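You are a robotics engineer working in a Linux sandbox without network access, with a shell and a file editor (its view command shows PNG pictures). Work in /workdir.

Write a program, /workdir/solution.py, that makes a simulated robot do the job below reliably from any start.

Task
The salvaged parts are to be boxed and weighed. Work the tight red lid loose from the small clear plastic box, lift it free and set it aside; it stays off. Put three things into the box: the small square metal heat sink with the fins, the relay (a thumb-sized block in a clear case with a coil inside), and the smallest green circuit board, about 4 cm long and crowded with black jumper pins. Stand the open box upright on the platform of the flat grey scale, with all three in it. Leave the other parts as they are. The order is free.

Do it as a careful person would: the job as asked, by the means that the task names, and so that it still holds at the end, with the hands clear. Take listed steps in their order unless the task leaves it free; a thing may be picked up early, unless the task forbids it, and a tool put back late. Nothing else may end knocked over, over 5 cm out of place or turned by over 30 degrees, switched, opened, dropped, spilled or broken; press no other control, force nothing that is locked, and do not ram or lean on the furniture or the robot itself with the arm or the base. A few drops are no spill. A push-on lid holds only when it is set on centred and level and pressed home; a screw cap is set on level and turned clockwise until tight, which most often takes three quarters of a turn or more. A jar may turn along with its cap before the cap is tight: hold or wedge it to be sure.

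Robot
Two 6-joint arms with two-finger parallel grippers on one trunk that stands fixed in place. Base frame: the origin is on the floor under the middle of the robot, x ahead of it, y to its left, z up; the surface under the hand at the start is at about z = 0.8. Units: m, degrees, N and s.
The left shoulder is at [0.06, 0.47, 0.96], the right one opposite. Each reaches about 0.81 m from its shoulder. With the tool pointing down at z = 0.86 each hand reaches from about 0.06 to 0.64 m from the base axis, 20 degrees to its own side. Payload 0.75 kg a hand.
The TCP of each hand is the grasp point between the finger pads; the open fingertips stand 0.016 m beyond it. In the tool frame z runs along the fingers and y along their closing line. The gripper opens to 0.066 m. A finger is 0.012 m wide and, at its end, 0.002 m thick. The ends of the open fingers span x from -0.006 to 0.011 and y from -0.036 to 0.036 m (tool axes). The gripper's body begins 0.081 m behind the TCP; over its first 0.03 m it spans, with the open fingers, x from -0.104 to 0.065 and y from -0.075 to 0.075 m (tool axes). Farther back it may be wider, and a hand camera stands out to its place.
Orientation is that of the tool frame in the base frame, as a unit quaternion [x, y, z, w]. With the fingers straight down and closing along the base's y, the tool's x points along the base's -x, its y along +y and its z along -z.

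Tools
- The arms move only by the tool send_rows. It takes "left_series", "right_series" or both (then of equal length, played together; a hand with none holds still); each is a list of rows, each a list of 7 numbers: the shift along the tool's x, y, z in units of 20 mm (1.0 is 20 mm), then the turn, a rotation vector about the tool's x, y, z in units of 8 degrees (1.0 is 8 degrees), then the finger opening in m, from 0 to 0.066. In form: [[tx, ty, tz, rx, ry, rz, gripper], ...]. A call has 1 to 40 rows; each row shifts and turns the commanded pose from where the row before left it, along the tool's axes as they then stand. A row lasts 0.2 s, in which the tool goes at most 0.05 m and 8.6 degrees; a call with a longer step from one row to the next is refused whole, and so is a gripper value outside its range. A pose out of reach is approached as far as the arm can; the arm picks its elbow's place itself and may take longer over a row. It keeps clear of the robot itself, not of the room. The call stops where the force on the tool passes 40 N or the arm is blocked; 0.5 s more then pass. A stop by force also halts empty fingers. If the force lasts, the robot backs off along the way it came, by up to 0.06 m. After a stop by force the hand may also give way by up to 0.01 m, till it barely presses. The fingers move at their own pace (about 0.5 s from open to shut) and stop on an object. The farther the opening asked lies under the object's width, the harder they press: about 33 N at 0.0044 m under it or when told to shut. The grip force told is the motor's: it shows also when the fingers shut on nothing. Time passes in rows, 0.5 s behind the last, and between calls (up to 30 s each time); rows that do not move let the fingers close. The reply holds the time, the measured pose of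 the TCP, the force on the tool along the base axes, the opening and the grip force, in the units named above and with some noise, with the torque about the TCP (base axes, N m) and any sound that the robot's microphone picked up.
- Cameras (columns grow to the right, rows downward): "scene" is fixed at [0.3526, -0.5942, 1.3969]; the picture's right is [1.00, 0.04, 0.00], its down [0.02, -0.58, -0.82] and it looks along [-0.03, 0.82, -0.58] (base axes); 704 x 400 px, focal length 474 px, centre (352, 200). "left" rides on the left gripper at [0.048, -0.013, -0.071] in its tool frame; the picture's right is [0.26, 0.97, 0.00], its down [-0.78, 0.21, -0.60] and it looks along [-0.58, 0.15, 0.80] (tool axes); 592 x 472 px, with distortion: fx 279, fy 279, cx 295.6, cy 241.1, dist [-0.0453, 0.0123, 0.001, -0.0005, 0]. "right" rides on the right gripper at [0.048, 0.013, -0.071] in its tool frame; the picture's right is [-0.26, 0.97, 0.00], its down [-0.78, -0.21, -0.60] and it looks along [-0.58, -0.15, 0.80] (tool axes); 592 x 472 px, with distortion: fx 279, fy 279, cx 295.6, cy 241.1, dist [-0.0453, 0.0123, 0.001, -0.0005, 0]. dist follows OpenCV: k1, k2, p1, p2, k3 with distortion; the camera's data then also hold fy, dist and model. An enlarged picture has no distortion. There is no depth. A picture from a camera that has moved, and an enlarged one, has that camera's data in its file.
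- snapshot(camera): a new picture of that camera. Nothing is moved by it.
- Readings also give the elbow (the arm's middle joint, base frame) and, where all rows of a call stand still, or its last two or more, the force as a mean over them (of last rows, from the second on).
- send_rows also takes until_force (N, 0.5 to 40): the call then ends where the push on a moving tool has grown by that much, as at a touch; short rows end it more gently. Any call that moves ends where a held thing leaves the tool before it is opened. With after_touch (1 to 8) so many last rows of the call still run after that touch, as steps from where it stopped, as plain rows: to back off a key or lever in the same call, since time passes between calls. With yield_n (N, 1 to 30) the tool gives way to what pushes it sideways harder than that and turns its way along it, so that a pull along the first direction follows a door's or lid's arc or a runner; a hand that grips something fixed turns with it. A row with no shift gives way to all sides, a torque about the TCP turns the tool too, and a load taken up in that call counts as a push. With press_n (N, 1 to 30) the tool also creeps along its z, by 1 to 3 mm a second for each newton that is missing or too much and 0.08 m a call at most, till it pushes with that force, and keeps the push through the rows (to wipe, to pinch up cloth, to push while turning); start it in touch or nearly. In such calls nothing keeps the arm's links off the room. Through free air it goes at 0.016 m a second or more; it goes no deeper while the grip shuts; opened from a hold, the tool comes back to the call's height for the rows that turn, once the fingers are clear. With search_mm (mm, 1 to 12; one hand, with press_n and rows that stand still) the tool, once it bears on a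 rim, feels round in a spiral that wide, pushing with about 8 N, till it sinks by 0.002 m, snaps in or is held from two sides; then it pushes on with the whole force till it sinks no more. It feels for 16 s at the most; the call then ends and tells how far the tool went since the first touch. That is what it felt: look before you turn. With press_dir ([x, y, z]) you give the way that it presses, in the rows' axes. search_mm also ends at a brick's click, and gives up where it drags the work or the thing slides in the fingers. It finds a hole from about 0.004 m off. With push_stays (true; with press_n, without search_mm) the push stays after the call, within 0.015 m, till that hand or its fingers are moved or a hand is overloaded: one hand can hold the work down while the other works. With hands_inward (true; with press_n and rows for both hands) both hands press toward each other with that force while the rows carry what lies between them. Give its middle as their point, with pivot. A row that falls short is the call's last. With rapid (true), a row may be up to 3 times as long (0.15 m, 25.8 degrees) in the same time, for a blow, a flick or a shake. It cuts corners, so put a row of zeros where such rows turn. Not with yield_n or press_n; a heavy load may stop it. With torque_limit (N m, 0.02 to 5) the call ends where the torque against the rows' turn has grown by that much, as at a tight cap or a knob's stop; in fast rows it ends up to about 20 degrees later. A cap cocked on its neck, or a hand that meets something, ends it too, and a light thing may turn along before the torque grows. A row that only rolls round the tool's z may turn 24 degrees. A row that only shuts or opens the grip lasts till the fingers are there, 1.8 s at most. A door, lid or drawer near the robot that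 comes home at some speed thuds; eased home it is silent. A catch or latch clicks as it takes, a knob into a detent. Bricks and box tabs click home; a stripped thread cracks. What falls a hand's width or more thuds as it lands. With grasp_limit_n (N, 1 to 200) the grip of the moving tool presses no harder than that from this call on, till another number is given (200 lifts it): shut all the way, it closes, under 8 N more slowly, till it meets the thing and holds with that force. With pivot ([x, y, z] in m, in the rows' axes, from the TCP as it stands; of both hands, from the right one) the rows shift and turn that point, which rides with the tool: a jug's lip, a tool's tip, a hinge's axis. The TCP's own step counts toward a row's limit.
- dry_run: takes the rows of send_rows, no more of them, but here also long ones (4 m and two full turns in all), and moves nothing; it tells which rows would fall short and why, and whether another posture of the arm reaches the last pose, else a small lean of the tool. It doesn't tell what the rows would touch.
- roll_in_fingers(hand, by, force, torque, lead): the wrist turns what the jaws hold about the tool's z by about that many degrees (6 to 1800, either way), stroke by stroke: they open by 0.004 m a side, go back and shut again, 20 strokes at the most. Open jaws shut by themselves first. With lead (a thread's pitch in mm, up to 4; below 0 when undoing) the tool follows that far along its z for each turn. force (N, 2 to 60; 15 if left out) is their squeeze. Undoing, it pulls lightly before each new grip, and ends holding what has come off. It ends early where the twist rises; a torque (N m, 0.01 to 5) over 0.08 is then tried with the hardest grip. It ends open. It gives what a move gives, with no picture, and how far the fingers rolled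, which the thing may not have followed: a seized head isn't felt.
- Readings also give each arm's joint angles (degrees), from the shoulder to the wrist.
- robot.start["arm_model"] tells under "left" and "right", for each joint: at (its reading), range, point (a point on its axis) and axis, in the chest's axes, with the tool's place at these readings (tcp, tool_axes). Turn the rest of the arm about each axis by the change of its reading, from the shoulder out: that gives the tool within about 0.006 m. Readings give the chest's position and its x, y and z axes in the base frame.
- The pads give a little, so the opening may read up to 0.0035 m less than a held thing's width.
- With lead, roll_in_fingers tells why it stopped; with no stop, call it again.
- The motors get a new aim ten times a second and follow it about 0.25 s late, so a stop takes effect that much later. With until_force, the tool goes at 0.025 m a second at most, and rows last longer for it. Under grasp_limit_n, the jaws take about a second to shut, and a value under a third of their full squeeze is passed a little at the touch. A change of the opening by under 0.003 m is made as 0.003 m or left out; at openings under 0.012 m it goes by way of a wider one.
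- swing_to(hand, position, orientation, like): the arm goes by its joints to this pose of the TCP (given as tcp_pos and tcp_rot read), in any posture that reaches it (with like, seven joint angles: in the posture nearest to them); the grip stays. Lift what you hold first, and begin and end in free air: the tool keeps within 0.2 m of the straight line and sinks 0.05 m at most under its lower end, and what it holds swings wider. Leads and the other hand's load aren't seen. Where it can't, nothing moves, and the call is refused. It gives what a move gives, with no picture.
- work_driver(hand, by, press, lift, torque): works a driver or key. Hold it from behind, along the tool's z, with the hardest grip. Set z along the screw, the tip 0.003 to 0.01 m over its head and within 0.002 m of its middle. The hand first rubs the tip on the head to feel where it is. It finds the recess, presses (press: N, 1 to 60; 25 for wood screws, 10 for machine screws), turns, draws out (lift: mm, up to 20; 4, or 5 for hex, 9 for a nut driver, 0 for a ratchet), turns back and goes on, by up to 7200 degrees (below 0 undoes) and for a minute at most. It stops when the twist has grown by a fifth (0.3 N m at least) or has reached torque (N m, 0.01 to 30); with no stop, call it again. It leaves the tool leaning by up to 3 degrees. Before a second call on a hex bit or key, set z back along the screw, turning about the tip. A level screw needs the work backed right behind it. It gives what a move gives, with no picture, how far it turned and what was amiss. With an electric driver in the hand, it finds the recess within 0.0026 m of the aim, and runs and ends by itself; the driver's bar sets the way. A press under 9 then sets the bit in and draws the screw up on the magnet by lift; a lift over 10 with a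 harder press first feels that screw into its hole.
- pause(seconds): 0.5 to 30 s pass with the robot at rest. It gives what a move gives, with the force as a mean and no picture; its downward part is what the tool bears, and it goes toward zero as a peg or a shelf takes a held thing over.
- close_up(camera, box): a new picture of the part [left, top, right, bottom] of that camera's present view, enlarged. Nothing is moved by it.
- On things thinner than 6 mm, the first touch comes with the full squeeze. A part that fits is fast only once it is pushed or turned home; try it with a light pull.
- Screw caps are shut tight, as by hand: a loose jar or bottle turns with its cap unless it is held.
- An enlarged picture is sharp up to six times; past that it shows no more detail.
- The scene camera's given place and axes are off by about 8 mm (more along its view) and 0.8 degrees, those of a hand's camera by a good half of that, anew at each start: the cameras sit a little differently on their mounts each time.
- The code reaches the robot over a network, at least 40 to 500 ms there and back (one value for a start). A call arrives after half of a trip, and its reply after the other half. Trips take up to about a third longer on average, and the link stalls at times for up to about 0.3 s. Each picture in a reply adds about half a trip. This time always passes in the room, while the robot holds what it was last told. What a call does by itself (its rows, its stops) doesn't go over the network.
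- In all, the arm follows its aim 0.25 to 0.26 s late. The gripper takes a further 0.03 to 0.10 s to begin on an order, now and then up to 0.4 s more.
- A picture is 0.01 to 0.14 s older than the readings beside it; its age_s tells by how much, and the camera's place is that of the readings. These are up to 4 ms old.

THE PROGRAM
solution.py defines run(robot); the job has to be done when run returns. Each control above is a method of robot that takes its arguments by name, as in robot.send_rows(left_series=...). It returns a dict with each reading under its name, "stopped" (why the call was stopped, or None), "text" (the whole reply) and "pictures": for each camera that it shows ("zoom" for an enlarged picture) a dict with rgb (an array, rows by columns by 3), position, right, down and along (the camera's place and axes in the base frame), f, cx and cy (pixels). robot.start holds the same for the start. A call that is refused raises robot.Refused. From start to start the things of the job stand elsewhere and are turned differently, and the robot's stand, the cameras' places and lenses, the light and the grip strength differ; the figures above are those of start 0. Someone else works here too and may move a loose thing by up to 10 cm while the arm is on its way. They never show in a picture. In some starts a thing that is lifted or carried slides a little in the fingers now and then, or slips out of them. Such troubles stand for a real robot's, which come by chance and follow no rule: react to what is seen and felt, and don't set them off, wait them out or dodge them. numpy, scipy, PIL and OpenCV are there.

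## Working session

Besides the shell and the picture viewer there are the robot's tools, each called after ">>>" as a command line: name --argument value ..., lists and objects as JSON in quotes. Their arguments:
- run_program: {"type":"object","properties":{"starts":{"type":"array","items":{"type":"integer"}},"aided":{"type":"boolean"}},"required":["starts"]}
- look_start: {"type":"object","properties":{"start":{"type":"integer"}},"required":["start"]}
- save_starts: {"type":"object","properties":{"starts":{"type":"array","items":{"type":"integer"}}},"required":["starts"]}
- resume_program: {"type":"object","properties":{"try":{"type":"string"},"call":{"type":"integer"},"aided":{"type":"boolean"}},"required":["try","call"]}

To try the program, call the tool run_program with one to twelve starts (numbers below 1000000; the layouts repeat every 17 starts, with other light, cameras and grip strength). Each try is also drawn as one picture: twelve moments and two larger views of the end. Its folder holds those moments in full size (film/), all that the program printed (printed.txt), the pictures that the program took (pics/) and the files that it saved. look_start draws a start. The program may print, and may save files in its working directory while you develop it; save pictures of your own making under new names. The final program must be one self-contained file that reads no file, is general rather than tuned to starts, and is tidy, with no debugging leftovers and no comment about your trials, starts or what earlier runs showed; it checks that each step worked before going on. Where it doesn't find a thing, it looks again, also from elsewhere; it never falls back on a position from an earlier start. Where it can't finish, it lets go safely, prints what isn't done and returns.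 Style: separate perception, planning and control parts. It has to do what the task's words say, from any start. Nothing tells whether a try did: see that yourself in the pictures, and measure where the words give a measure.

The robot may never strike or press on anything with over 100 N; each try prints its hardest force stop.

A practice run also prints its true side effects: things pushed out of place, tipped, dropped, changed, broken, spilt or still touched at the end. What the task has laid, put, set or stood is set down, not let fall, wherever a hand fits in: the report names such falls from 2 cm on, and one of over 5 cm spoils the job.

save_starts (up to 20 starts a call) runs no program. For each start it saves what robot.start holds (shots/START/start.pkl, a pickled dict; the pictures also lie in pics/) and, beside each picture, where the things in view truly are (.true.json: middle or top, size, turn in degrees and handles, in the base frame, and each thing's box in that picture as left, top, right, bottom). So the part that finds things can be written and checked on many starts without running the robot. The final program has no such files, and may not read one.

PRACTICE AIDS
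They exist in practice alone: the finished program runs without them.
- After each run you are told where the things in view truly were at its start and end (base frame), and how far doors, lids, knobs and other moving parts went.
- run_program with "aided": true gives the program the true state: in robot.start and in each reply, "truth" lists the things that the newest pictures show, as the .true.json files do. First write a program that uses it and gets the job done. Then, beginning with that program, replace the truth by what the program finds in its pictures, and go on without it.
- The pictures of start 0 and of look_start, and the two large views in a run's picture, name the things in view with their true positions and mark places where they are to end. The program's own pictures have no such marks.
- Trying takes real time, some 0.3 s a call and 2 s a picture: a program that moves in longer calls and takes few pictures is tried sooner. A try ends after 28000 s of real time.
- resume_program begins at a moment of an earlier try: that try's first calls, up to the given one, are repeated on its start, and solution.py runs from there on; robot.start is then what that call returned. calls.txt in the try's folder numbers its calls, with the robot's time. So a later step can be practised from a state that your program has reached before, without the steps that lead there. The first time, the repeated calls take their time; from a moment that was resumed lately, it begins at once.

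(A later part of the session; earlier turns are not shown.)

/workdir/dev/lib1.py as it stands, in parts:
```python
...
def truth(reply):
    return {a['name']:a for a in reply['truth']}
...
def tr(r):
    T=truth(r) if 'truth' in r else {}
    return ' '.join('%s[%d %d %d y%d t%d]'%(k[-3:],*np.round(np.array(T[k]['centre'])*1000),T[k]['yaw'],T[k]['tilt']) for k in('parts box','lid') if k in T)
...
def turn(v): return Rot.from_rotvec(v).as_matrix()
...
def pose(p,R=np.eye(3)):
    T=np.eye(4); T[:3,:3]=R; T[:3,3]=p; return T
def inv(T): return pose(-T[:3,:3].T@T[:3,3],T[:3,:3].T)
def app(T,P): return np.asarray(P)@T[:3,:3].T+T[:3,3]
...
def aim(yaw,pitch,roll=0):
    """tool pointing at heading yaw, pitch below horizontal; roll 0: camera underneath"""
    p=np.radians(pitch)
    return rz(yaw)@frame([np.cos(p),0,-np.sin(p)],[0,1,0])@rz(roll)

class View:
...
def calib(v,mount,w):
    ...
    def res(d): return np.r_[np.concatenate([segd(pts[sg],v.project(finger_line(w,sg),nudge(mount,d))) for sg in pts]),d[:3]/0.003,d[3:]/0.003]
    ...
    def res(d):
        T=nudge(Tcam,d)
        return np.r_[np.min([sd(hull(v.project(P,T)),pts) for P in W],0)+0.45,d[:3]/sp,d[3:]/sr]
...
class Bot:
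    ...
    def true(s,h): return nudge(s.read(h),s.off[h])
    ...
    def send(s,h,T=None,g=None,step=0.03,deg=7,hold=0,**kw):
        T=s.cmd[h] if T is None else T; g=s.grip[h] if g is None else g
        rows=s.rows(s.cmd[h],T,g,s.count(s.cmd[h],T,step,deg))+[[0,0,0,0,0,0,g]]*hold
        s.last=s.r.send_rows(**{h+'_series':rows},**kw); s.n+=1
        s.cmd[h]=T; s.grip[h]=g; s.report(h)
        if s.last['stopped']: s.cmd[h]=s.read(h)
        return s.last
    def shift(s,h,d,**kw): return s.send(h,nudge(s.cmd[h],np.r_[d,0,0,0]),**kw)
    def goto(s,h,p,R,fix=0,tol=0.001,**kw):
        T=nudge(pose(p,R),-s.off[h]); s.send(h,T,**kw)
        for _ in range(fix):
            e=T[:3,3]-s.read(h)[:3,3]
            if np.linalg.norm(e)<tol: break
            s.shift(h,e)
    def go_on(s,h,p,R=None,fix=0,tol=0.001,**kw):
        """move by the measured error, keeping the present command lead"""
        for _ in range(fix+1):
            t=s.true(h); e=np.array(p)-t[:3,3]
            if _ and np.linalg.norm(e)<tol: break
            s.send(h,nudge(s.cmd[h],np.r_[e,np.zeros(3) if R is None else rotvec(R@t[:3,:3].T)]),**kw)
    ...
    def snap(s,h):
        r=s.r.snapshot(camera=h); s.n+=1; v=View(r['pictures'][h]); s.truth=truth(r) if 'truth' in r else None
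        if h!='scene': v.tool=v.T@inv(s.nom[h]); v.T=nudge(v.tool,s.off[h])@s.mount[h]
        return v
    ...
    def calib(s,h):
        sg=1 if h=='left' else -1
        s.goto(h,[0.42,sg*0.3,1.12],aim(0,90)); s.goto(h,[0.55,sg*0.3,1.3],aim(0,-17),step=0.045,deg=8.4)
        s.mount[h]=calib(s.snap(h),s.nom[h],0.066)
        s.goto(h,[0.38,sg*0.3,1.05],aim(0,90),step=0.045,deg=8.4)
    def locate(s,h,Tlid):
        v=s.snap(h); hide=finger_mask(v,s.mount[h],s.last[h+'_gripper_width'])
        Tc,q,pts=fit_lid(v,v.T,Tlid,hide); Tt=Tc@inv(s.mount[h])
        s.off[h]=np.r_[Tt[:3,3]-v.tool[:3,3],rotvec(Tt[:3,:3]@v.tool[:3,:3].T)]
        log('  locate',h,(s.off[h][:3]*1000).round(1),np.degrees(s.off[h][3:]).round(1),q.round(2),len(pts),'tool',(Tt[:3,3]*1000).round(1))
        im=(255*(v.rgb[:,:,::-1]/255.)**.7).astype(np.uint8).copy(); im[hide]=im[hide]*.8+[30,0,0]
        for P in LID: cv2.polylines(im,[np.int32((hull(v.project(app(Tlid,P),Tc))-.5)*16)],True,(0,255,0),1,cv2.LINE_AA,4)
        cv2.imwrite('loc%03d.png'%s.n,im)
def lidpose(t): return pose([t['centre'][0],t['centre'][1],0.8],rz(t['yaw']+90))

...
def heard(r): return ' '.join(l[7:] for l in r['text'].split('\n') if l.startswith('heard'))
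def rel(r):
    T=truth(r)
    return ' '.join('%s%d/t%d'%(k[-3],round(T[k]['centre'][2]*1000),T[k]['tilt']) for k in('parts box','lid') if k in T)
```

```bash
cd /workdir; d=runs/015_start13; cat $d/res.txt | tr -s ' '
```

```text
('V', 0, 'roll')
 held L [-1. 49. 21.] 0.0531 [-18. 22. 8.] R [ 1. -71. 44.] [ -7. -12. 6.] [ 0.1 0.2 -0. ] b826/t0 l851/t0 0.0488 
 0 L [-3. 50. 22.] 0.0528 [-10. 17. 6.] R [ 2. -70. 46.] [-14. -17. 6.] [-0. -0.5 -0.4] b828/t4 l853/t4 0.0488 
 1 L [-2. 51. 21.] 0.0492 [-6. 14. 4.] R [ 2. -71. 48.] [-12. -18. 6.] [ 0.1 -0.7 0. ] b830/t7 l855/t7 0.0492 
 2 L [-3. 50. 21.] 0.0521 [-1. 2. 0.] R [ 4. -71. 48.] [1. 1. 1.] [ 0. -0.1 -0. ] b831/t9 l856/t9 0.0488 stopped in row 1 (le
 end box[428 79 826 y-90 t0] lid[428 79 851 y-90 t0] 
 press box[428 79 826 y-90 t0] lid[429 79 851 y-91 t0] 
('S', (22, -2, 48), 'roll')
 in L [-7. 52. 23.] 0.0657 [-11. 14. 10.] R [ -2. -91. 49.] [-6. -5. 3.] [ 0. 0. -0.] b826/t0 l851/t0 0.0657 
 shut L [-12. 66. 22.] 0.0 [-2. 8. 10.] R [-23. -75. 49.] [-6. -5. 4.] [ 0.1 0. -0. ] b826/t0 l851/t0 0.0657 
 held L [-12. 65. 22.] 0.0 [-3. 4. 9.] R [-23. -70. 45.] [-15. -14. 3.] [ 0.1 -0.2 -0.4] b831/t6 l870/t9 0.0 pop 
 end box[457 74 826 y-66 t0] lid[457 74 853 y-66 t0] 
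 press box[458 73 826 y-66 t0] lid[458 73 851 y-66 t0] snap
('S', (22, -2, 48), 'lift')
 in L [-12. 58. 27.] 0.066 [-9. 10. 6.] R [ 1. -96. 46.] [-9. -6. 1.] [ 0.1 0. -0.2] b826/t0 l851/t0 0.066 
 shut L [-32. 59. 26.] 0.0 [-6. 5. 6.] R [ 46. -74. 46.] [-7. -5. 2.] [ 0.1 -0.1 -0.2] b826/t0 l851/t0 0.066 
 held L [-32. 57. 26.] 0.0 [-4. 4. 5.] R [ 0. -71. 44.] [15. 10. -2.] [0. 0.3 0.2] b826/t0 l852/t0 0.0488 
 0 L [-32. 58. 26.] 0.0 [-3. 3. 4.] R [ 1. -71. 51.] [ 9. 8. -10.] [-0.1 -0.3 -0.4] b833/t1 l858/t1 0.0488 
 1 L [-31. 59. 26.] 0.0 [-3. 2. 5.] R [ 1. -70. 60.] [ 7. 6. -10.] [-0.1 -0.3 -0.4] b842/t1 l867/t1 0.0488 
 2 L [-30. 59. 26.] 0.0 [-3. 2. 4.] R [ 0. -71. 67.] [ 2. 3. -9.] [ 0. -0.3 -0.3] b850/t1 l875/t1 0.0488 
 3 L [-29. 59. 26.] 0.0 [-3. 2. 4.] R [ 1. -71. 77.] [ -3. -0. -10.] [ 0. -0.3 -0.3] b859/t1 l884/t1 0.0488 
 4 L [-29. 59. 26.] 0.0 [-1. 1. 4.] R [ 1. -71. 87.] [ -2. -0. -10.] [-0. -0.2 -0.3] b869/t1 l894/t1 0.0488 
 end box[459 67 826 y-98 t0] lid[459 67 851 y-98 t0] 
 press box[459 67 826 y-98 t0] lid[459 67 851 y-98 t0] 
('S', (35, -5, 45), 'roll')
 in L [-15. 41. 21.] 0.066 [-12. 8. 8.] R [ 1. -95. 50.] [-5. -6. 5.] [0. 0.1 0.2] b826/t0 l851/t0 0.0657 
 shut L [-10. 65. 21.] 0.0 [-8. 6. 7.] R [-61. -62. 50.] [-5. -5. 5.] [0. 0.1 0.2] b826/t0 l851/t0 0.0657 
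 held L [30. 51. 21.] 0.0 [-5. 4. 5.] R [-43. -63. 44.] [-23. -15. 4.] [ 0.1 -0.2 -0.3] b827/t1 l862/t12 0.0 
 0 L [30. 51. 20.] 0.0 [-3. 4. 5.] R [-43. -63. 44.] [-27. -17. 4.] [ 0.2 -0.2 -0.3] b827/t1 l862/t12 0.0 
 1 L [30. 51. 20.] 0.0 [-4. 3. 5.] R [-42. -63. 44.] [-31. -16. 4.] [ 0.2 -0.2 -0.3] b827/t1 l862/t12 0.0 
 2 L [30. 51. 20.] 0.0 [-4. 3. 4.] R [-43. -63. 44.] [-28. -16. 4.] [ 0.2 -0.2 -0.3] b827/t1 l862/t12 0.0 
 3 L [30. 50. 20.] 0.0 [-3. 3. 5.] R [-47. -61. 39.] [16. 10. 0.] [-0.1 -0.1 0. ] b827/t1 l862/t12 0.0 
 4 L [30. 50. 20.] 0.0 [-4. 2. 6.] R [-49. -61. 43.] [-28. -15. 4.] [ 0. -0.3 -0.3] b827/t1 l862/t12 0.0 
 end box[475 55 827 y-37 t1] lid[474 43 862 y-14 t12] 
 press box[474 52 830 y-37 t8] lid[470 34 859 y-11 t17] 
('S', (35, -5, 45), 'lift')
 in L [ 62. 155. 73.] 0.066 [-4. 1. -7.] R [-53. -93. 92.] [ 1. 0. -0.] [-0.1 -0. 0. ] b827/t1 l837/t44 0.0624 
 shut L [ 63. 154. 75.] 0.0 [-0. 4. -5.] R [-53. -93. 92.] [ 2. -0. 0.] [-0.1 -0. 0. ] b827/t1 l837/t44 0.0624 
 held L [ 63. 153. 75.] 0.0 [-1. -1. 1.] R [-65. -91. 97.] [ 1. -1. -0.] [ 0.4 -0.1 0.3] b827/t1 l837/t44 0.0 
 0 L [ 63. 153. 75.] 0.0 [-2. 0. 0.] R [-65. -91. 96.] [13. 6. -9.] [ 0.4 -0.1 0.6] b827/t1 l837/t44 0.0 
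 1 L [ 63. 153. 75.] 0.0 [-1. -1. 2.] R [-65. -90. 104.] [ 15. 8. -10.] [0.2 0. 0.1] b827/t1 l837/t44 0.0 
 2 L [ 63. 153. 75.] 0.0 [-1. -0. 0.] R [-65. -90. 115.] [ 15. 8. -10.] [0.3 0. 0.2] b827/t1 l837/t44 0.0 
 3 L [ 63. 153. 75.] 0.0 [-0. 0. 1.] R [-65. -90. 125.] [ 16. 8. -11.] [0.3 0. 0.2] b827/t1 l837/t44 0.0 
 4 L [ 63. 153. 75.] 0.0 [-1. 0. 0.] R [-65. -90. 134.] [14. 6. -9.] [0.4 0. 0.2] b827/t1 l837/t44 0.0 
 end box[487 97 827 y-28 t1] lid[444 52 837 y-41 t44] 
 press box[487 97 827 y-28 t1] lid[444 52 837 y-41 t44] 
('V', 0, 'roll-')
 held L [-60. 58. 57.] 0.0521 [-6. 14. 7.] R [-68. -54. 68.] [-6. -2. 0.] [ 0. -0.1 -0.3] b827/t1 l837/t44 0.0 
 0 L [-61. 57. 58.] 0.0521 [-6. 12. 6.] R [-67. -56. 74.] [18. 6. 4.] [-1.1 0.4 0.3] b827/t1 l837/t44 0.0 
 1 L [-61. 57. 58.] 0.0521 [-6. 11. 6.] R [-66. -58. 81.] [15. 3. 8.] [-1.7 0.7 0.1] b827/t1 l837/t44 0.0 
 2 L [-61. 57. 58.] 0.0521 [-4. 9. 4.] R [-66. -58. 88.] [12. 0. 12.] [-2. 0.8 0. ] b827/t1 l837/t44 0.0 
 3 L [-61. 57. 58.] 0.0521 [-4. 7. 5.] R [-64. -59. 96.] [ 8. -3. 18.] [-2.4 0.9 -0.1] b827/t1 l837/t44 0.0 
 4 L [-61. 56. 58.] 0.0521 [-3. 6. 5.] R [-62. -61. 99.] [-4. -6. 19.] [-2.1 0.5 -0.4] b827/t1 l837/t44 0.0 
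 end box[487 97 827 y-28 t1] lid[444 52 837 y-41 t44] 
 press box[487 97 827 y-28 t1] lid[444 52 837 y-41 t44] 
('S', (12, -1, 48), 'roll')
 in L [-81. 87. 89.] 0.065 [ 3. -5. 0.] R [-107. -65. 106.] [-12. -6. 1.] [ 0. -0.1 -0.2] b827/t1 l837/t44 0.066 stopped in row 6 (le
 shut L [-81. 88. 89.] 0.0 [0. 2. 2.] R [-107. -65. 107.] [-10. -4. 1.] [ 0. -0.1 -0.2] b827/t1 l837/t44 0.066 
 held L [-81. 88. 89.] 0.0 [ 0. -1. 1.] R [-69. -73. 86.] [24. 5. 20.] [-2.4 0.3 1.4] b827/t1 l837/t44 0.0 
 0 L [-81. 88. 89.] 0.0 [-0. 0. 1.] R [-69. -72. 80.] [-4. -7. 16.] [-1.4 -0.3 1.3] b827/t1 l837/t44 0.0 
 1 L [-81. 88. 89.] 0.0 [-0. -1. 1.] R [-72. -70. 71.] [ -9. -11. 13.] [-1. -0.2 0.9] b827/t1 l837/t44 0.0 
 2 L [-81. 88. 89.] 0.0 [-1. -0. 2.] R [-73. -68. 67.] [-18. -15. 11.] [ 0.2 -0.4 -0.4] b827/t1 l837/t44 0.0 
 3 L [-81. 88. 89.] 0.0 [1. 1. 0.] R [-74. -67. 67.] [-19. -15. 11.] [ 0.2 -0.4 -0.4] b827/t1 l837/t44 0.0 
 4 L [-81. 88. 89.] 0.0 [-0. 0. 1.] R [-75. -65. 67.] [-15. -14. 10.] [ 0.2 -0.3 -0.4] b827/t1 l837/t44 0.0 
 end box[487 97 827 y-28 t1] lid[444 52 837 y-41 t44] 
 press box[487 98 827 y-28 t1] lid[444 52 837 y-41 t43] 
```

```bash
cd /workdir; cat > dev/e9.py <<'EOF'
def run(robot):
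    b=Bot(robot); T=truth(robot.start); L=lidpose(T['lid']); c0=L[:3,3].copy()
    b.calib('left'); b.calib('right')
    for (pitch,z,act) in [(30,19,'lift'),(30,19,'roll'),(35,21,'lift')]:
        T=truth(b.last); L=lidpose(T['lid']); yaw=T['lid']['yaw']
        if T['lid']['centre'][2]>0.852: return
        P=lambda *p: app(L,np.array(p)/1000)
        RL=aim(yaw,pitch); RR=aim(yaw+180,40)
        b.goto('left',P(0,130,130),aim(yaw,55),g=0.066); b.goto('right',P(0,-120,100),RR)
        b.goto('left',P(0,105,55),RL); b.goto('right',P(0,-105,55),RR)
        b.locate('left',L); b.locate('right',L); b.go_on('right',P(0,-98,50),RR,fix=1); b.locate('right',L)
        def show(i,hs):
            Lb=lidpose(truth(b.last)['parts box']); t=b.true('left')
            res('   ',i,'L',(app(inv(Lb),t[:3,3])*1000).round(0),b.last['left_gripper_width'],b.last['left_finger_force'],np.round(b.last['left_wrist_force']),'R',(app(inv(Lb),b.true('right')[:3,3])*1000).round(0),np.round(b.last['right_wrist_force']),np.round(b.last['right_moment'],1),tr(b.last),b.last['right_gripper_width'],hs,(b.last['stopped'] or '')[:20])
        res((pitch,z,act))
        b.go_on('left',P(0,85,z),RL,fix=1)
        b.go_on('right',P(0,-70,44),RR,fix=1,step=0.01); b.send('right',g=0,hold=4)
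        b.go_on('left',P(0,50,z),RL,step=0.01,fix=1); show('at',''); hs=''
        for i in range(5):
            b.shift('left',-L[:3,1]*0.007,step=0.004); hs+=heard(b.last); show(i,hs)
            if b.last['stopped'] or abs(b.last['left_wrist_force'][1])>22: break
        b.snap('left')
        b.send('left',g=0.053,hold=4); hs+=heard(b.last)
        show('held',hs); cr=b.cmd['right'].copy(); b.snap('left')
        for i in range(6):
            if 'pop' in hs or b.last['stopped']: break
            C=b.cmd['right']
            if act=='lift': b.shift('right',[0,0,0.008],step=0.004)
            else: b.send('right',pose(C[:3,3],turn(np.radians(4)*L[:3,1])@C[:3,:3]),deg=2)
            hs=heard(b.last); show(i,hs)
        b.snap('left')
        b.send('right',cr,step=0.005,deg=3)
        b.send('left',g=0.066,hold=3)
        b.go_on('left',P(0,110,z+3),RL,step=0.01)
        b.send('right',g=0.066,hold=3); hs=heard(b.last)
        b.go_on('right',P(0,-110,55),RR)
        res('    end',tr(b.last),hs)
        T=truth(b.last); L=lidpose(T['lid'])
        if T['lid']['centre'][2]>0.855: return
        b.goto('left',P(0,110,120),aim(yaw,55))
        b.goto('left',P(0,0,110),aim(-45,85),g=0.0)
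        b.go_on('left',P(0,0,80)); b.shift('left',[0,0,-0.028],step=0.004); res('    press',tr(b.last),heard(b.last))
        b.goto('left',P(0,0,130),aim(-45,85))
EOF
cat dev/lib1.py dev/e9.py > solution.py
```

```text
(no output)
```

>>> run_program --starts '[13]' --aided true

```text
start 13: the program ran to its end; ended at 196 s after 125 calls; force stops 0; side effects: none; picture: runs/016_start13/film.png
truly, at the start (base frame, m): parts box middle [0.42, 0.08, 0.826], turned -90.0 degrees; heat sink middle [0.421, 0.323, 0.807], turned 51.0 degrees; jumper board middle [0.56, 0.223, 0.811], turned 60.0 degrees; clear relay middle [0.598, 0.092, 0.812], turned -83.0 degrees; parts scale pan top [0.398, -0.15, 0.818], turned -90.0 degrees; lid middle [0.42, 0.08, 0.851], turned -90.0 degrees; parts scale middle [0.38, -0.15, 0.809], turned -90.0 degrees; chip tester power switch middle [0.567, 0.494, 0.845], slid to 0.0 (shut 0.0, open 0.012); parts scale tare button middle [0.294, -0.205, 0.819], slid to -0.0 (shut 0.0, open 0.002); chip tester middle [0.595, 0.52, 0.828], turned -90.0 degrees; tin signal modulator middle [0.578, -0.043, 0.813], turned -98.0 degrees; 20-pin memory chip marked 006 middle [0.554, 0.05, 0.805], turned -102.0 degrees; red wire middle [0.581, -0.067, 0.803]; 20-pin memory chip marked 005 middle [0.564, 0.049, 0.805], turned -112.0 degrees; printer port bracket middle [0.627, 0.178, 0.813], turned -82.0 degrees; orange wire middle [0.589, -0.066, 0.805]
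truly, at the end (base frame, m): parts box middle [0.43, 0.075, 0.826], turned -100.0 degrees; heat sink middle [0.421, 0.323, 0.807], turned 51.0 degrees; jumper board middle [0.56, 0.223, 0.811], turned 60.0 degrees; clear relay middle [0.598, 0.092, 0.812], turned -83.0 degrees; lid middle [0.43, 0.075, 0.851], turned -100.0 degrees; parts scale middle [0.38, -0.15, 0.809], turned -90.0 degrees; edge connector adapter middle [0.55, 0.101, 0.804], turned -95.0 degrees; 20-pin memory chip marked 006 middle [0.554, 0.05, 0.805], turned -102.0 degrees; 20-pin memory chip marked 005 middle [0.564, 0.049, 0.805], turned -112.0 degrees; tin signal modulator middle [0.578, -0.043, 0.813], turned -98.0 degrees; red wire middle [0.581, -0.067, 0.803]; 16-pin memory chip middle [0.578, 0.046, 0.805], turned -98.0 degrees; orange wire middle [0.589, -0.066, 0.805]; blue wire middle [0.59, -0.081, 0.804]; black wire middle [0.601, -0.072, 0.807]; black wire middle [0.602, -0.084, 0.808]
truly, parts that move: chip tester power switch slides from 0 (shut) to 12 (open) mm: 0 at the start, 0 to 0 on the way, 0 at the end; parts scale tare button slides from 0 (shut) to 2 (open) mm: -0 at the start, -0 to -0 on the way, -0 at the end; cell contact slider slides from 0 (shut) to 7 (open) mm: 0 at the start, 0 to 0 on the way, 0 at the end; cell tester load key slides from 0 (shut) to 2 (open) mm: -0 at the start, -0 to -0 on the way, -0 at the end
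```

```bash
cd /workdir; d=runs/016_start13; cat $d/res.txt | tr -s ' '
```

```text
(30, 19, 'lift')
 at L [-0. 49. 19.] 0.066 0.0 [-13. 10. 9.] R [ 2. -70. 43.] [-8. -7. 4.] [0.1 0.2 0.2] box[420 81 826 y-91 t0] lid[420 81 851 y-91 t0] 0.0488 
 0 L [-0. 44. 19.] 0.066 0.2 [-13. 13. 10.] R [ 1. -70. 43.] [-6. -8. 4.] [0.1 0.2 0.1] box[421 81 826 y-91 t0] lid[421 81 851 y-91 t0] 0.0488 
 1 L [-0. 43. 19.] 0.066 0.0 [-15. 20. 12.] R [ 1. -70. 43.] [-6. -9. 5.] [0.2 0.1 0. ] box[424 79 826 y-91 t0] lid[424 79 851 y-91 t0] 0.0488 
 2 L [ 0. 43. 19.] 0.066 0.0 [-14. 21. 12.] R [ 1. -69. 43.] [ -5. -11. 6.] [ 0. 0. -0.2] box[427 76 826 y-91 t0] lid[427 76 851 y-91 t0] 0.0488 
 3 L [-1. 42. 19.] 0.066 0.0 [-15. 26. 13.] R [ 1. -69. 43.] [ -4. -13. 8.] [ 0.1 -0. -0.3] box[431 74 826 y-92 t0] lid[431 74 851 y-92 t0] 0.0488 
 held L [-1. 43. 19.] 0.0647 30.4 [-10. 24. 11.] R [ 1. -69. 43.] [ -5. -13. 6.] [ 0. -0. -0.3] box[432 73 826 y-92 t0] lid[432 73 851 y-92 t0] 0.0488 
 0 L [-1. 42. 19.] 0.0644 29.2 [-8. 22. 11.] R [ 2. -70. 43.] [-1. -9. 2.] [ 0.1 -0.4 -0.6] box[432 73 826 y-92 t0] lid[433 73 851 y-92 t0] 0.0488 
 1 L [-2. 43. 20.] 0.064 28.3 [-7. 20. 9.] R [ 0. -69. 43.] [ 5. -3. -4.] [ 0. -0.6 -0.9] box[433 71 826 y-92 t0] lid[433 71 851 y-92 t0] 0.0488 
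 2 L [-2. 42. 20.] 0.0637 27.5 [-6. 18. 9.] R [ 2. -70. 44.] [10. 1. -8.] [-0.1 -0.6 -0.9] box[432 70 827 y-93 t1] lid[432 70 852 y-92 t1] 0.0488 
 3 L [-2. 43. 20.] 0.0634 26.5 [-6. 15. 9.] R [ 2. -69. 46.] [ 10. 2. -11.] [-0.1 -0.6 -0.9] box[431 68 828 y-93 t2] lid[432 69 853 y-93 t2] 0.0488 
 4 L [-2. 42. 20.] 0.062 28.5 [-4. 13. 10.] R [ 1. -68. 54.] [ 5. -1. -10.] [-0.1 -0.6 -0.9] box[431 67 831 y-93 t6] lid[431 70 856 y-93 t6] 0.0488 
 5 L [-3. 42. 21.] 0.0604 30.9 [-8. 13. 10.] R [ 2. -66. 63.] [-1. -7. -9.] [-0.1 -0.6 -0.9] box[430 66 835 y-94 t10] lid[431 71 860 y-94 t10] 0.0488 
 end box[421 79 826 y-93 t0] lid[421 79 851 y-93 t0] 
 press box[422 78 826 y-93 t0] lid[422 78 851 y-93 t0] 
(30, 19, 'roll')
 at L [-2. 47. 19.] 0.066 0.1 [-12. 8. 7.] R [ 1. -70. 44.] [-8. -8. 3.] [0. 0.1 0. ] box[422 80 826 y-93 t0] lid[421 80 851 y-93 t0] 0.0488 
 0 L [-1. 43. 19.] 0.066 0.0 [-14. 13. 9.] R [ 1. -70. 44.] [ -7. -10. 3.] [ 0.1 0. -0.1] box[423 80 826 y-93 t0] lid[423 80 851 y-93 t0] 0.0488 
 1 L [-1. 43. 19.] 0.066 0.0 [-14. 19. 12.] R [ 1. -70. 44.] [ -6. -10. 6.] [ 0.1 -0.1 -0.1] box[425 78 826 y-93 t0] lid[425 78 851 y-93 t0] 0.0488 
 2 L [-1. 42. 19.] 0.066 0.0 [-14. 23. 13.] R [ 2. -70. 43.] [ -5. -13. 6.] [ 0.1 -0.1 -0.2] box[428 76 826 y-94 t0] lid[428 76 851 y-94 t0] 0.0488 
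 held L [-2. 42. 19.] 0.0647 29.1 [-11. 20. 12.] R [ 2. -70. 44.] [ -6. -13. 7.] [-0. -0.1 -0.4] box[430 75 826 y-94 t0] lid[430 75 851 y-94 t0] 0.0488 
 0 L [-4. 43. 20.] 0.063 29.5 [-8. 18. 9.] R [ 2. -70. 44.] [-15. -20. 7.] [-0.1 -0.7 -0.8] box[432 73 827 y-95 t2] lid[433 73 852 y-95 t2] 0.0488 
 1 L [-5. 44. 20.] 0.0624 27.8 [-6. 17. 10.] R [ 3. -69. 45.] [-14. -20. 6.] [-0.1 -0.9 -0.6] box[433 72 829 y-95 t4] lid[435 72 854 y-95 t5] 0.0488 
 2 L [-6. 45. 19.] 0.0591 32.4 [-2. 15. 8.] R [ 2. -67. 44.] [-14. -21. 6.] [ 0.1 -0.3 -0.2] box[433 70 829 y-98 t4] lid[435 70 854 y-98 t4] 0.0479 
 3 L [-6. 45. 19.] 0.0591 31.8 [-1. 17. 9.] R [ 2. -67. 42.] [-17. -22. 6.] [ 0. -0.8 -0.1] box[433 70 829 y-98 t4] lid[435 70 854 y-98 t4] 0.0475 
 4 L [-7. 45. 19.] 0.0587 31.8 [-1. 15. 8.] R [ 2. -67. 42.] [-18. -22. 6.] [ 0.2 -0.8 -0. ] box[433 70 829 y-99 t4] lid[435 70 854 y-99 t4] 0.0469 
 5 L [-7. 45. 19.] 0.0581 29.2 [ 0. 14. 7.] R [ 2. -66. 44.] [-18. -21. 7.] [ 0. -0.8 -0.1] box[433 70 829 y-100 t4] lid[435 71 856 y-99 t7] 0.0469 pop 
 end box[428 75 826 y-100 t0] lid[428 75 851 y-99 t0] 
 press box[429 74 826 y-100 t0] lid[429 74 851 y-99 t0] 
(35, 21, 'lift')
 at L [ 0. 49. 21.] 0.066 0.1 [-15. 8. 5.] R [ 2. -68. 44.] [-5. -6. 3.] [0.1 0.1 0.1] box[429 75 827 y-101 t0] lid[428 75 852 y-100 t0] 0.0488 
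 0 L [ 1. 45. 20.] 0.066 0.0 [-15. 13. 8.] R [ 3. -69. 44.] [-6. -7. 5.] [0.1 0.2 0.2] box[429 75 826 y-101 t0] lid[429 75 851 y-100 t0] 0.0488 
 1 L [ 1. 45. 20.] 0.066 0.0 [-17. 17. 8.] R [ 3. -68. 44.] [-4. -8. 5.] [0.1 0.2 0.2] box[431 73 826 y-101 t0] lid[431 73 851 y-100 t0] 0.0488 
 2 L [ 0. 45. 20.] 0.066 0.5 [-17. 24. 11.] R [ 2. -68. 44.] [ -4. -10. 5.] [0. 0.1 0.1] box[433 72 826 y-101 t0] lid[433 72 851 y-101 t0] 0.0488 
 held L [-1. 49. 20.] 0.0551 13.5 [-16. 22. 10.] R [ 3. -68. 44.] [ -1. -12. 6.] [0. 0. 0.] box[437 68 826 y-101 t0] lid[437 68 852 y-101 t0] 0.0488 
 0 L [-3. 49. 20.] 0.0545 11.6 [-11. 18. 9.] R [ 3. -68. 44.] [-0. -9. 1.] [ 0.2 -0.1 0. ] box[438 67 827 y-102 t0] lid[438 67 852 y-101 t0] 0.0488 
 1 L [-2. 49. 20.] 0.0541 5.8 [-13. 19. 9.] R [ 4. -68. 44.] [ 6. -3. -5.] [ 0.1 -0.1 -0.1] box[437 66 827 y-102 t0] lid[437 66 852 y-101 t1] 0.0488 
 2 L [-2. 49. 20.] 0.0541 5.5 [-9. 16. 6.] R [ 4. -68. 45.] [ 4. -4. -8.] [-0.1 -0.4 -0.6] box[436 64 827 y-102 t1] lid[437 64 852 y-101 t1] 0.0488 
 3 L [-3. 49. 20.] 0.0541 4.8 [-8. 14. 7.] R [ 3. -68. 48.] [ 5. -3. -9.] [-0.3 -0.3 -0.5] box[436 63 828 y-102 t2] lid[436 64 853 y-101 t2] 0.0488 
 4 L [-3. 47. 20.] 0.0535 3.7 [-7. 12. 7.] R [ 3. -67. 57.] [ 3. -2. -9.] [-0.2 -0.3 -0.5] box[435 63 832 y-102 t7] lid[436 66 857 y-101 t7] 0.0488 
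 5 L [-1. 47. 20.] 0.0535 0.5 [ 3. -1. 0.] R [ 3. -66. 62.] [-0. -1. -1.] [0.1 0.2 0. ] box[434 63 835 y-102 t9] lid[435 67 859 y-101 t9] 0.0488 stopped in row 2 (le
 end box[430 74 826 y-100 t0] lid[430 75 853 y-100 t0] 
 press box[431 74 826 y-100 t1] lid[431 74 851 y-100 t1] snap
```

```bash
cd /workdir; d=runs/016_start13; grep -n "heard\|stopped" $d/log.txt | cut -c1-420; sed -n 125,135p $d/log.txt | cut -c1-220; grep -n -B6 -A1 "heard: pop" runs/015_start13/log.txt | cut -c1-200|head -20; grep -n -B4 -A2 "heard: pop" runs/011_start1/log.txt | cut -c1-200
```

```text
70:75 r t118.3 p [423.2   4.2 843.6] e [ 3.5 -7.1  4.4] [ 0.2 -2.5  1.1] F [-18.5, -21.3, 6.6] w 0.0469 26.6 q  box[433 70 829 y-100 t4] lid[435 71 856 y-99 t7]  heard: pop
71:77 r t121.4 p [422.2   5.4 832.7] e [ 2.5 -5.9 -6.5] [-0.3  2.3 -1. ] F [9.2, -2.4, 1.4] w 0.0455 29.4 q  box[432 69 827 y-101 t1] lid[432 69 852 y-100 t1]  heard: snap
106:114 r t175.8 p [423.5  -2.4 862.2] e [  4.9 -10.3 -25.7] [-1.6  1.1 -1. ] F [-0.5, -1.0, -0.8] w 0.0488 33.1 q  box[434 63 835 y-102 t9] lid[435 67 859 y-101 t9] stopped in row 2 (left hand): the held thing left the tool; the commanded pose is now the measured one stopped in row 2 (left hand): the held thing left the tool; the commanded pose is now the measured one
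107:116 r t178.5 p [427.7   1.5 848.8] e [ 9.1 -6.4  8.9] [ 0.3 -0.4 -0.9] F [-8.0, -16.7, 8.6] w 0.0488 32.3 q  box[438 66 830 y-101 t2] lid[438 68 860 y-101 t3]  heard: pop
115:124 l t194.0 p [435.2  70.4 875.4] e [10.9  6.7 29.7] [-0.8 -2.3  0.8] F [2.9, -3.7, 26.6] w 0.0 25.4 q  box[431 74 826 y-100 t1] lid[431 74 851 y-100 t1]  heard: snap
53-53 l t88.0 p [407.3 161.6 822.6] e [4.9 9.8 7.3] [ 1.  -1.   0.9] F [-13.3, 10.6, 13.0] w 0.0657 0.0 q  box[427 81 826 y-90 t0] lid[427 81 851 y-90 t0] 
54-54 l t89.9 p [422.8 130.9 822.9] e [ 7.9 12.7  9.2] [ 0.2 -1.5  1.1] F [-10.8, 11.5, 8.4] w 0.0657 0.1 q  box[431 77 826 y-90 t0] lid[431 77 851 y-90 t0] 
55-55 l t91.2 p [423.5 128.6 822.9] e [11.7 13.3 11.1] [-0.2 -2.1  1.1] F [-10.9, 14.5, 10.3] w 0.0657 0.1 q  box[431 77 826 y-90 t0] lid[431 77 851 y-90 t0] 
56-56 l t93.5 p [425.3 127.4 822.2] e [13.5 12.1 10.4] [ 0.  -1.6  1.9] F [-2.3, 8.3, 9.6] w 0.0 26.3 q  box[444 63 826 y-84 t0] lid[444 63 851 y-84 t0] 
57-57 r t95.0 p [451.   -7.7 843.5] e [-0.2 -1.   5.6] [ 0.4 -0.6 -0.8] F [-16.8, -12.4, 2.6] w 0.066 0.9 q  box[459 68 828 y-64 t1] lid[459 69 853 y-64 t1] 
58-58 r t96.0 p [452.3  -7.3 844. ] e [ 0.8 -1.7  5.7] [ 0.1 -0.5 -0.8] F [-17.6, -12.9, 2.8] w 0.066 0.3 q  box[460 69 828 y-63 t2] lid[460 69 853 y-63 t2] 
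59:59 r t98.3 p [454.9  -8.4 844.6] e [ 3.4 -2.8  6.3] [ 0.2 -0.5 -0.5] F [-15.4, -13.6, 2.9] w 0.0 25.2 q  box[454 65 831 y-71 t6] lid[454 66 870 y-71 t9]  heard: pop
60-60 r t99.4 p [455.   -8.2 844.7] e [ 3.5 -2.6  6.4] [ 0.2 -0.5 -0.5] F [-15.1, -11.7, 3.7] w 0.0 25.6 q  box[454 65 831 y-71 t6] lid[454 66 871 y-71 t10] 
--
115-  locate left [-1.6 -3.6  2. ] [0.3 1.6 0.2] [0.27 0.73] 130 tool [431.9 168.8 861.7]
116-116 l t190.5 p [426.  148.1 820.9] e [-26.9  67.3  42. ] [ -8.3   8.4 -10.1] F [-9.6, 7.6, 6.0] w 0.066 0.0 q  box[456 74 826 y-104 t0] lid[456 74 851 y-103 t0] 
117-117 l t191.6 p [437.7 146.2 820.2] e [-28.6  61.8  41.2] [ -8.7   8.3 -10.5] F [-12.8, 6.8, 5.9] w 0.0657 0.0 q  box[456 74 826 y-104 t0] lid[456 74 851 y-103 t0] 
118-118 l t193.3 p [449.9 119.5 821.5] e [-31.5  62.9  41.6] [ -8.4   8.1 -10.2] F [-12.5, 8.0, 6.3] w 0.066 0.0 q  box[456 74 826 y-104 t0] lid[456 74 851 y-103 t0] 
119-119 l t194.4 p [452.2 117.2 820.6] e [-32.1  61.8  41.2] [ -8.2   8.2 -10. ] F [-12.4, 8.5, 8.5] w 0.066 0.1 q  box[457 74 826 y-104 t0] lid[457 74 851 y-103 t0] 
120-120 l t196.9 p [453.1 116.7 820.7] e [-31.2  61.3  41.3] [ -8.2   8.  -10. ] F [-8.1, 6.1, 7.1] w 0.0 26.2 q  box[479 56 826 y-76 t0] lid[479 56 851 y-75 t0] 
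121:121 r t199.2 p [495.4 -12.  844. ] e [-0.9 -1.   5.6] [ 0.3 -0.7 -0.5] F [-22.5, -13.9, 3.8] w 0.0657 0.0 q  box[475 61 827 y-39 t1] lid[474 48 862 y-14 t12]  heard: pop
122-122 r t200.2 p [497.3 -12.1 844. ] e [-0.7 -1.4  5.7] [-0.  -0.4 -0.2] F [-24.4, -15.2, 3.4] w 0.0657 0.0 q  box[475 61 827 y-39 t1] lid[474 48 862 y-14 t12] 
105-105 r t117.0 p [445.   -5.  819.4] e [ 5.7 -4.1 15.6] [ 1.1 -0.6 -0.7] F [-2.4, 0.1, -0.3] w 0.0298 0.1 q  box[445 64 826 y-89 t0] lid[445 64 851 y-89 t0] stopped in row 2 (right hand): the force 
106-106 r t117.8 p [444.8  -4.1 819.7] e [-0.1 -4.1  0.3] [-0.3 -0.1 -0. ] F [-9.5, -10.9, 2.6] w 0.0299 0.2 q  box[445 64 826 y-89 t0] lid[445 64 851 y-89 t0]  stops so far: 5, the hardest at 40 N
107-107 l t118.6 p [444.8 132.7 843.6] e [20.6 45.7 12.2] [ 0.7 -0.8  3.5] F [-11.1, 8.6, 2.6] w 0.049 26.0 q  box[445 64 826 y-89 t0] lid[445 64 851 y-89 t0]  stops so far: 5, the hardest at 40 N
108-108 r t119.4 p [448.   -1.6 821.8] e [ 3.2 -6.6  2.4] [-0.3 -0.5 -0.1] F [-16.3, -19.3, 6.1] w 0.0303 0.6 q  box[446 64 826 y-89 t0] lid[446 64 851 y-89 t0]  stops so far: 5, the hardest at 40 N
109:109 l t120.1 p [446.6 132.3 843.8] e [22.4 49.3 12.4] [ 0.9 -1.1  3.7] F [-13.1, 13.5, 4.1] w 0.049 25.5 q  box[448 64 826 y-89 t0] lid[447 63 852 y-89 t0]  heard: pop stops so far: 5, the hardest
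110-110 r t120.9 p [448.3  -4.1 819.8] e [3.3 0.9 0.4] [-0.1 -0.6 -0.4] F [10.8, 8.3, -1.4] w 0.0301 0.3 q  box[447 61 826 y-89 t0] lid[447 61 853 y-89 t1]  stops so far: 5, the hardest at 40 N
111-111 l t121.7 p [446.4 130.5 844.3] e [22.3 39.5 12.9] [ 0.7 -1.6  3.5] F [8.1, -4.9, -0.7] w 0.049 26.2 q  box[447 61 826 y-89 t0] lid[446 62 853 y-89 t1]  stops so far: 5, the hardest at 40 N
```

```bash
cd /workdir; cat > dev/e10.py <<'EOF'
TR=[(35,y,z,st) for z in (22,27,32) for y in (46,52) for st in (0,1)]
def run(robot):
    b=Bot(robot); T=truth(robot.start); L=lidpose(T['lid']); c0=L[:3,3].copy()
    b.calib('left'); b.calib('right')
    for (pitch,y,z,st) in TR:
        T=truth(b.last); L=lidpose(T['lid']); yaw=T['lid']['yaw']
        if T['lid']['centre'][2]>0.852: return
        P=lambda *p: app(L,np.array(p)/1000)
        RL=aim(yaw,pitch); RR=aim(yaw+180,40)
        b.goto('left',P(0,130,130),aim(yaw,55),g=0.066); b.goto('right',P(0,-105,55),RR)
        b.goto('left',P(0,105,55),RL)
        b.locate('left',L); b.locate('right',L); b.go_on('right',P(0,-98,50),RR,fix=1); b.locate('right',L)
        def state():
            Lb=lidpose(truth(b.last)['parts box']); t=b.true('left')
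            return '%s w%.1f f%.0f F%s %s'%((app(inv(Lb),t[:3,3])*1000).round().astype(int),b.last['left_gripper_width']*1000,b.last['left_finger_force'],np.round(b.last['left_wrist_force']).astype(int),rel(b.last))
        b.go_on('left',P(0,85,z),RL,fix=1)
        b.go_on('right',P(0,-70,44),RR,fix=1,step=0.01); b.send('right',g=0,hold=4)
        b.go_on('left',P(0,y,z),RL,step=0.01,fix=1); s0=state()
        for g in ([0.06,0.055,0.05,0.046,0.042,0] if st else [0]):
            b.send('left',g=g,hold=3); hs=heard(b.last)
            if 'pop' in hs: break
        res((pitch,y,z,st),s0,'->',g,state(),hs,(b.last['stopped'] or '')[:30])
        b.send('left',g=0.066,hold=3); hs=heard(b.last)
        b.go_on('left',P(0,110,z+3),RL,step=0.01)
        T=truth(b.last); d=c0-np.array(T['lid']['centre']); s1=rel(b.last)
        b.send('right',g=0.066,hold=3); hs+='|'+heard(b.last)
        b.go_on('right',P(0,-110,55),RR)
        res('                    end',s1,tr(b.last),hs)
        T=truth(b.last); L=lidpose(T['lid'])
        if T['lid']['centre'][2]>0.855: return
        b.goto('left',P(0,110,120),aim(yaw,55))
        if T['lid']['centre'][2]>0.8515:
            b.goto('left',P(0,0,110),aim(-45,85),g=0.0)
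            b.go_on('left',P(0,0,80)); b.shift('left',[0,0,-0.028],step=0.004); res('                    press',tr(b.last),heard(b.last))
            b.goto('left',P(0,0,130),aim(-45,85))
    T=truth(b.last); L=lidpose(T['lid'])
    for p in ((0,42),(-22,0)):
        b.goto('left',P(*p,110),aim(-45,85),g=0.0)
        b.go_on('left',P(*p,82),fix=1); b.shift('left',[0,0,-0.036],step=0.004); res('press',p,tr(b.last),b.last['left_wrist_force'],heard(b.last))
        b.shift('left',[0,0,0.06])
EOF
cat dev/lib1.py dev/e10.py > solution.py
```

```text
(no output)
```

>>> run_program --starts '[13]' --aided true

```text
start 13: the program ran to its end; ended at 463 s after 306 calls; force stops 0; side effects: none; picture: runs/017_start13/film.png
truly, at the start (base frame, m): parts box middle [0.42, 0.08, 0.826], turned -90.0 degrees; heat sink middle [0.421, 0.323, 0.807], turned 51.0 degrees; jumper board middle [0.56, 0.223, 0.811], turned 60.0 degrees; clear relay middle [0.598, 0.092, 0.812], turned -83.0 degrees; parts scale pan top [0.398, -0.15, 0.818], turned -90.0 degrees; lid middle [0.42, 0.08, 0.851], turned -90.0 degrees; parts scale middle [0.38, -0.15, 0.809], turned -90.0 degrees; chip tester power switch middle [0.567, 0.494, 0.845], slid to 0.0 (shut 0.0, open 0.012); parts scale tare button middle [0.294, -0.205, 0.819], slid to -0.0 (shut 0.0, open 0.002); chip tester middle [0.595, 0.52, 0.828], turned -90.0 degrees; tin signal modulator middle [0.578, -0.043, 0.813], turned -98.0 degrees; 20-pin memory chip marked 006 middle [0.554, 0.05, 0.805], turned -102.0 degrees; red wire middle [0.581, -0.067, 0.803]; 20-pin memory chip marked 005 middle [0.564, 0.049, 0.805], turned -112.0 degrees; printer port bracket middle [0.627, 0.178, 0.813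], turned -82.0 degrees; orange wire middle [0.589, -0.066, 0.805]
truly, at the end (base frame, m): parts box middle [0.461, 0.066, 0.826], turned -90.0 degrees; heat sink middle [0.421, 0.323, 0.807], turned 51.0 degrees; jumper board middle [0.56, 0.223, 0.811], turned 60.0 degrees; clear relay middle [0.598, 0.092, 0.812], turned -83.0 degrees; parts scale pan top [0.398, -0.15, 0.818], turned -90.0 degrees; lid middle [0.461, 0.066, 0.851], turned -90.0 degrees; parts scale middle [0.38, -0.15, 0.809], turned -90.0 degrees; tin signal modulator middle [0.578, -0.043, 0.813], turned -98.0 degrees; red wire middle [0.581, -0.067, 0.803]; edge connector adapter middle [0.55, 0.101, 0.804], turned -95.0 degrees; 20-pin memory chip marked 006 middle [0.554, 0.05, 0.805], turned -102.0 degrees; orange wire middle [0.589, -0.066, 0.805]; 20-pin memory chip marked 005 middle [0.564, 0.049, 0.805], turned -112.0 degrees; blue wire middle [0.59, -0.081, 0.804]; black wire middle [0.601, -0.072, 0.807]; 16-pin memory chip middle [0.578, 0.046, 0.805], turned -98.0 degrees
truly, parts that move: chip tester power switch slides from 0 (shut) to 12 (open) mm: 0 at the start, 0 to 0 on the way, 0 at the end; parts scale tare button slides from 0 (shut) to 2 (open) mm: -0 at the start, -0 to -0 on the way, -0 at the end; cell contact slider slides from 0 (shut) to 7 (open) mm: 0 at the start, 0 to 0 on the way, 0 at the end; cell tester load key slides from 0 (shut) to 2 (open) mm: -0 at the start, -0 to -0 on the way, -0 at the end
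```

```bash
cd /workdir; d=runs/017_start13; cat $d/res.txt | tr -s ' '
```

```text
(35, 46, 22, 0) [ 0 45 21] w66.0 f0 F[-13 8 6] b827/t0 l852/t0 -> 0 [ 0 55 19] w41.9 f32 F[-10 13 6] b826/t0 l855/t3 pop 
 end b826/t0 l855/t3 box[422 79 826 y-90 t0] lid[422 80 853 y-90 t0] |
 press box[423 79 826 y-90 t0] lid[423 79 851 y-91 t0] snap
(35, 46, 22, 1) [ 0 45 22] w66.0 f1 F[-13 8 7] b826/t0 l852/t0 -> 0.055 [-2 50 20] w55.4 f0 F[-12 7 4] b826/t0 l853/t2 pop 
 end b826/t0 l854/t2 box[426 78 826 y-91 t0] lid[426 78 853 y-91 t0] |
 press box[427 78 826 y-91 t0] lid[427 78 851 y-91 t0] snap
(35, 52, 22, 0) [ 0 52 21] w66.0 f0 F[-12 8 5] b826/t0 l851/t0 -> 0 [ 0 55 20] w42.9 f32 F[-10 9 6] b826/t0 l851/t0 
 end b826/t0 l851/t0 box[428 78 826 y-91 t0] lid[428 78 851 y-91 t0] |
(35, 52, 22, 1) [ 0 51 21] w66.0 f0 F[-13 8 5] b826/t0 l851/t0 -> 0 [ 0 54 20] w42.9 f31 F[-2 2 1] b826/t0 l851/t0 
 end b826/t0 l851/t0 box[430 78 826 y-92 t0] lid[430 78 851 y-91 t0] |
(35, 46, 27, 0) [-2 45 27] w66.0 f0 F[-14 9 8] b826/t0 l851/t0 -> 0 [-1 56 24] w42.6 f33 F[-7 11 5] b827/t0 l853/t2 pop 
 end b826/t0 l854/t2 box[434 76 826 y-91 t0] lid[434 76 853 y-91 t0] |
 press box[434 75 826 y-91 t0] lid[435 75 851 y-91 t0] snap
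(35, 46, 27, 1) [ 0 45 27] w65.7 f0 F[-13 8 8] b826/t0 l852/t0 -> 0 [-1 54 25] w43.6 f32 F[0 4 0] b826/t0 l851/t0 
 end b826/t0 l851/t0 box[440 72 826 y-91 t0] lid[440 72 851 y-91 t0] |
(35, 52, 27, 0) [ 0 51 27] w65.7 f0 F[-13 8 6] b826/t0 l851/t0 -> 0 [-1 55 26] w43.6 f33 F[-8 9 5] b826/t0 l851/t0 
 end b826/t0 l851/t0 box[442 71 826 y-91 t0] lid[442 71 851 y-91 t0] |
(35, 52, 27, 1) [-1 51 26] w65.3 f0 F[-14 7 6] b826/t0 l851/t0 -> 0 [-2 55 24] w43.6 f31 F[-2 6 4] b826/t0 l851/t0 
 end b826/t0 l851/t0 box[445 71 826 y-93 t0] lid[445 71 851 y-93 t0] |
(35, 46, 32, 0) [ 0 47 31] w65.7 f0 F[-14 10 6] b826/t0 l851/t0 -> 0 [ 1 56 28] w43.9 f33 F[-3 10 4] b826/t0 l851/t0 
 end b826/t0 l851/t0 box[446 71 826 y-92 t0] lid[446 71 851 y-92 t0] |
(35, 46, 32, 1) [ 0 46 31] w66.0 f0 F[-17 10 7] b826/t0 l851/t0 -> 0 [ 0 56 28] w43.9 f32 F[3 1 0] b826/t0 l851/t0 
 end b826/t0 l851/t0 box[451 68 826 y-92 t0] lid[451 68 851 y-92 t0] |
(35, 52, 32, 0) [ 0 50 32] w66.0 f0 F[-14 8 6] b826/t0 l851/t0 -> 0 [ 0 56 31] w44.2 f33 F[-10 10 5] b826/t0 l851/t0 
 end b826/t0 l851/t0 box[452 67 826 y-92 t0] lid[452 67 851 y-92 t0] |
(35, 52, 32, 1) [-1 51 32] w66.0 f0 F[-14 9 6] b826/t0 l852/t0 -> 0 [-2 56 31] w44.2 f32 F[-10 7 4] b826/t0 l851/t0 
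 end b826/t0 l851/t0 box[455 68 826 y-92 t0] lid[455 68 851 y-92 t0] |
press (0, 42) box[457 67 826 y-93 t1] lid[457 67 852 y-93 t1] [0.6, 0.7, 37.9] 
press (-22, 0) box[460 67 826 y-90 t0] lid[460 67 851 y-90 t0] [-0.4, -0.7, 37.7] 
```

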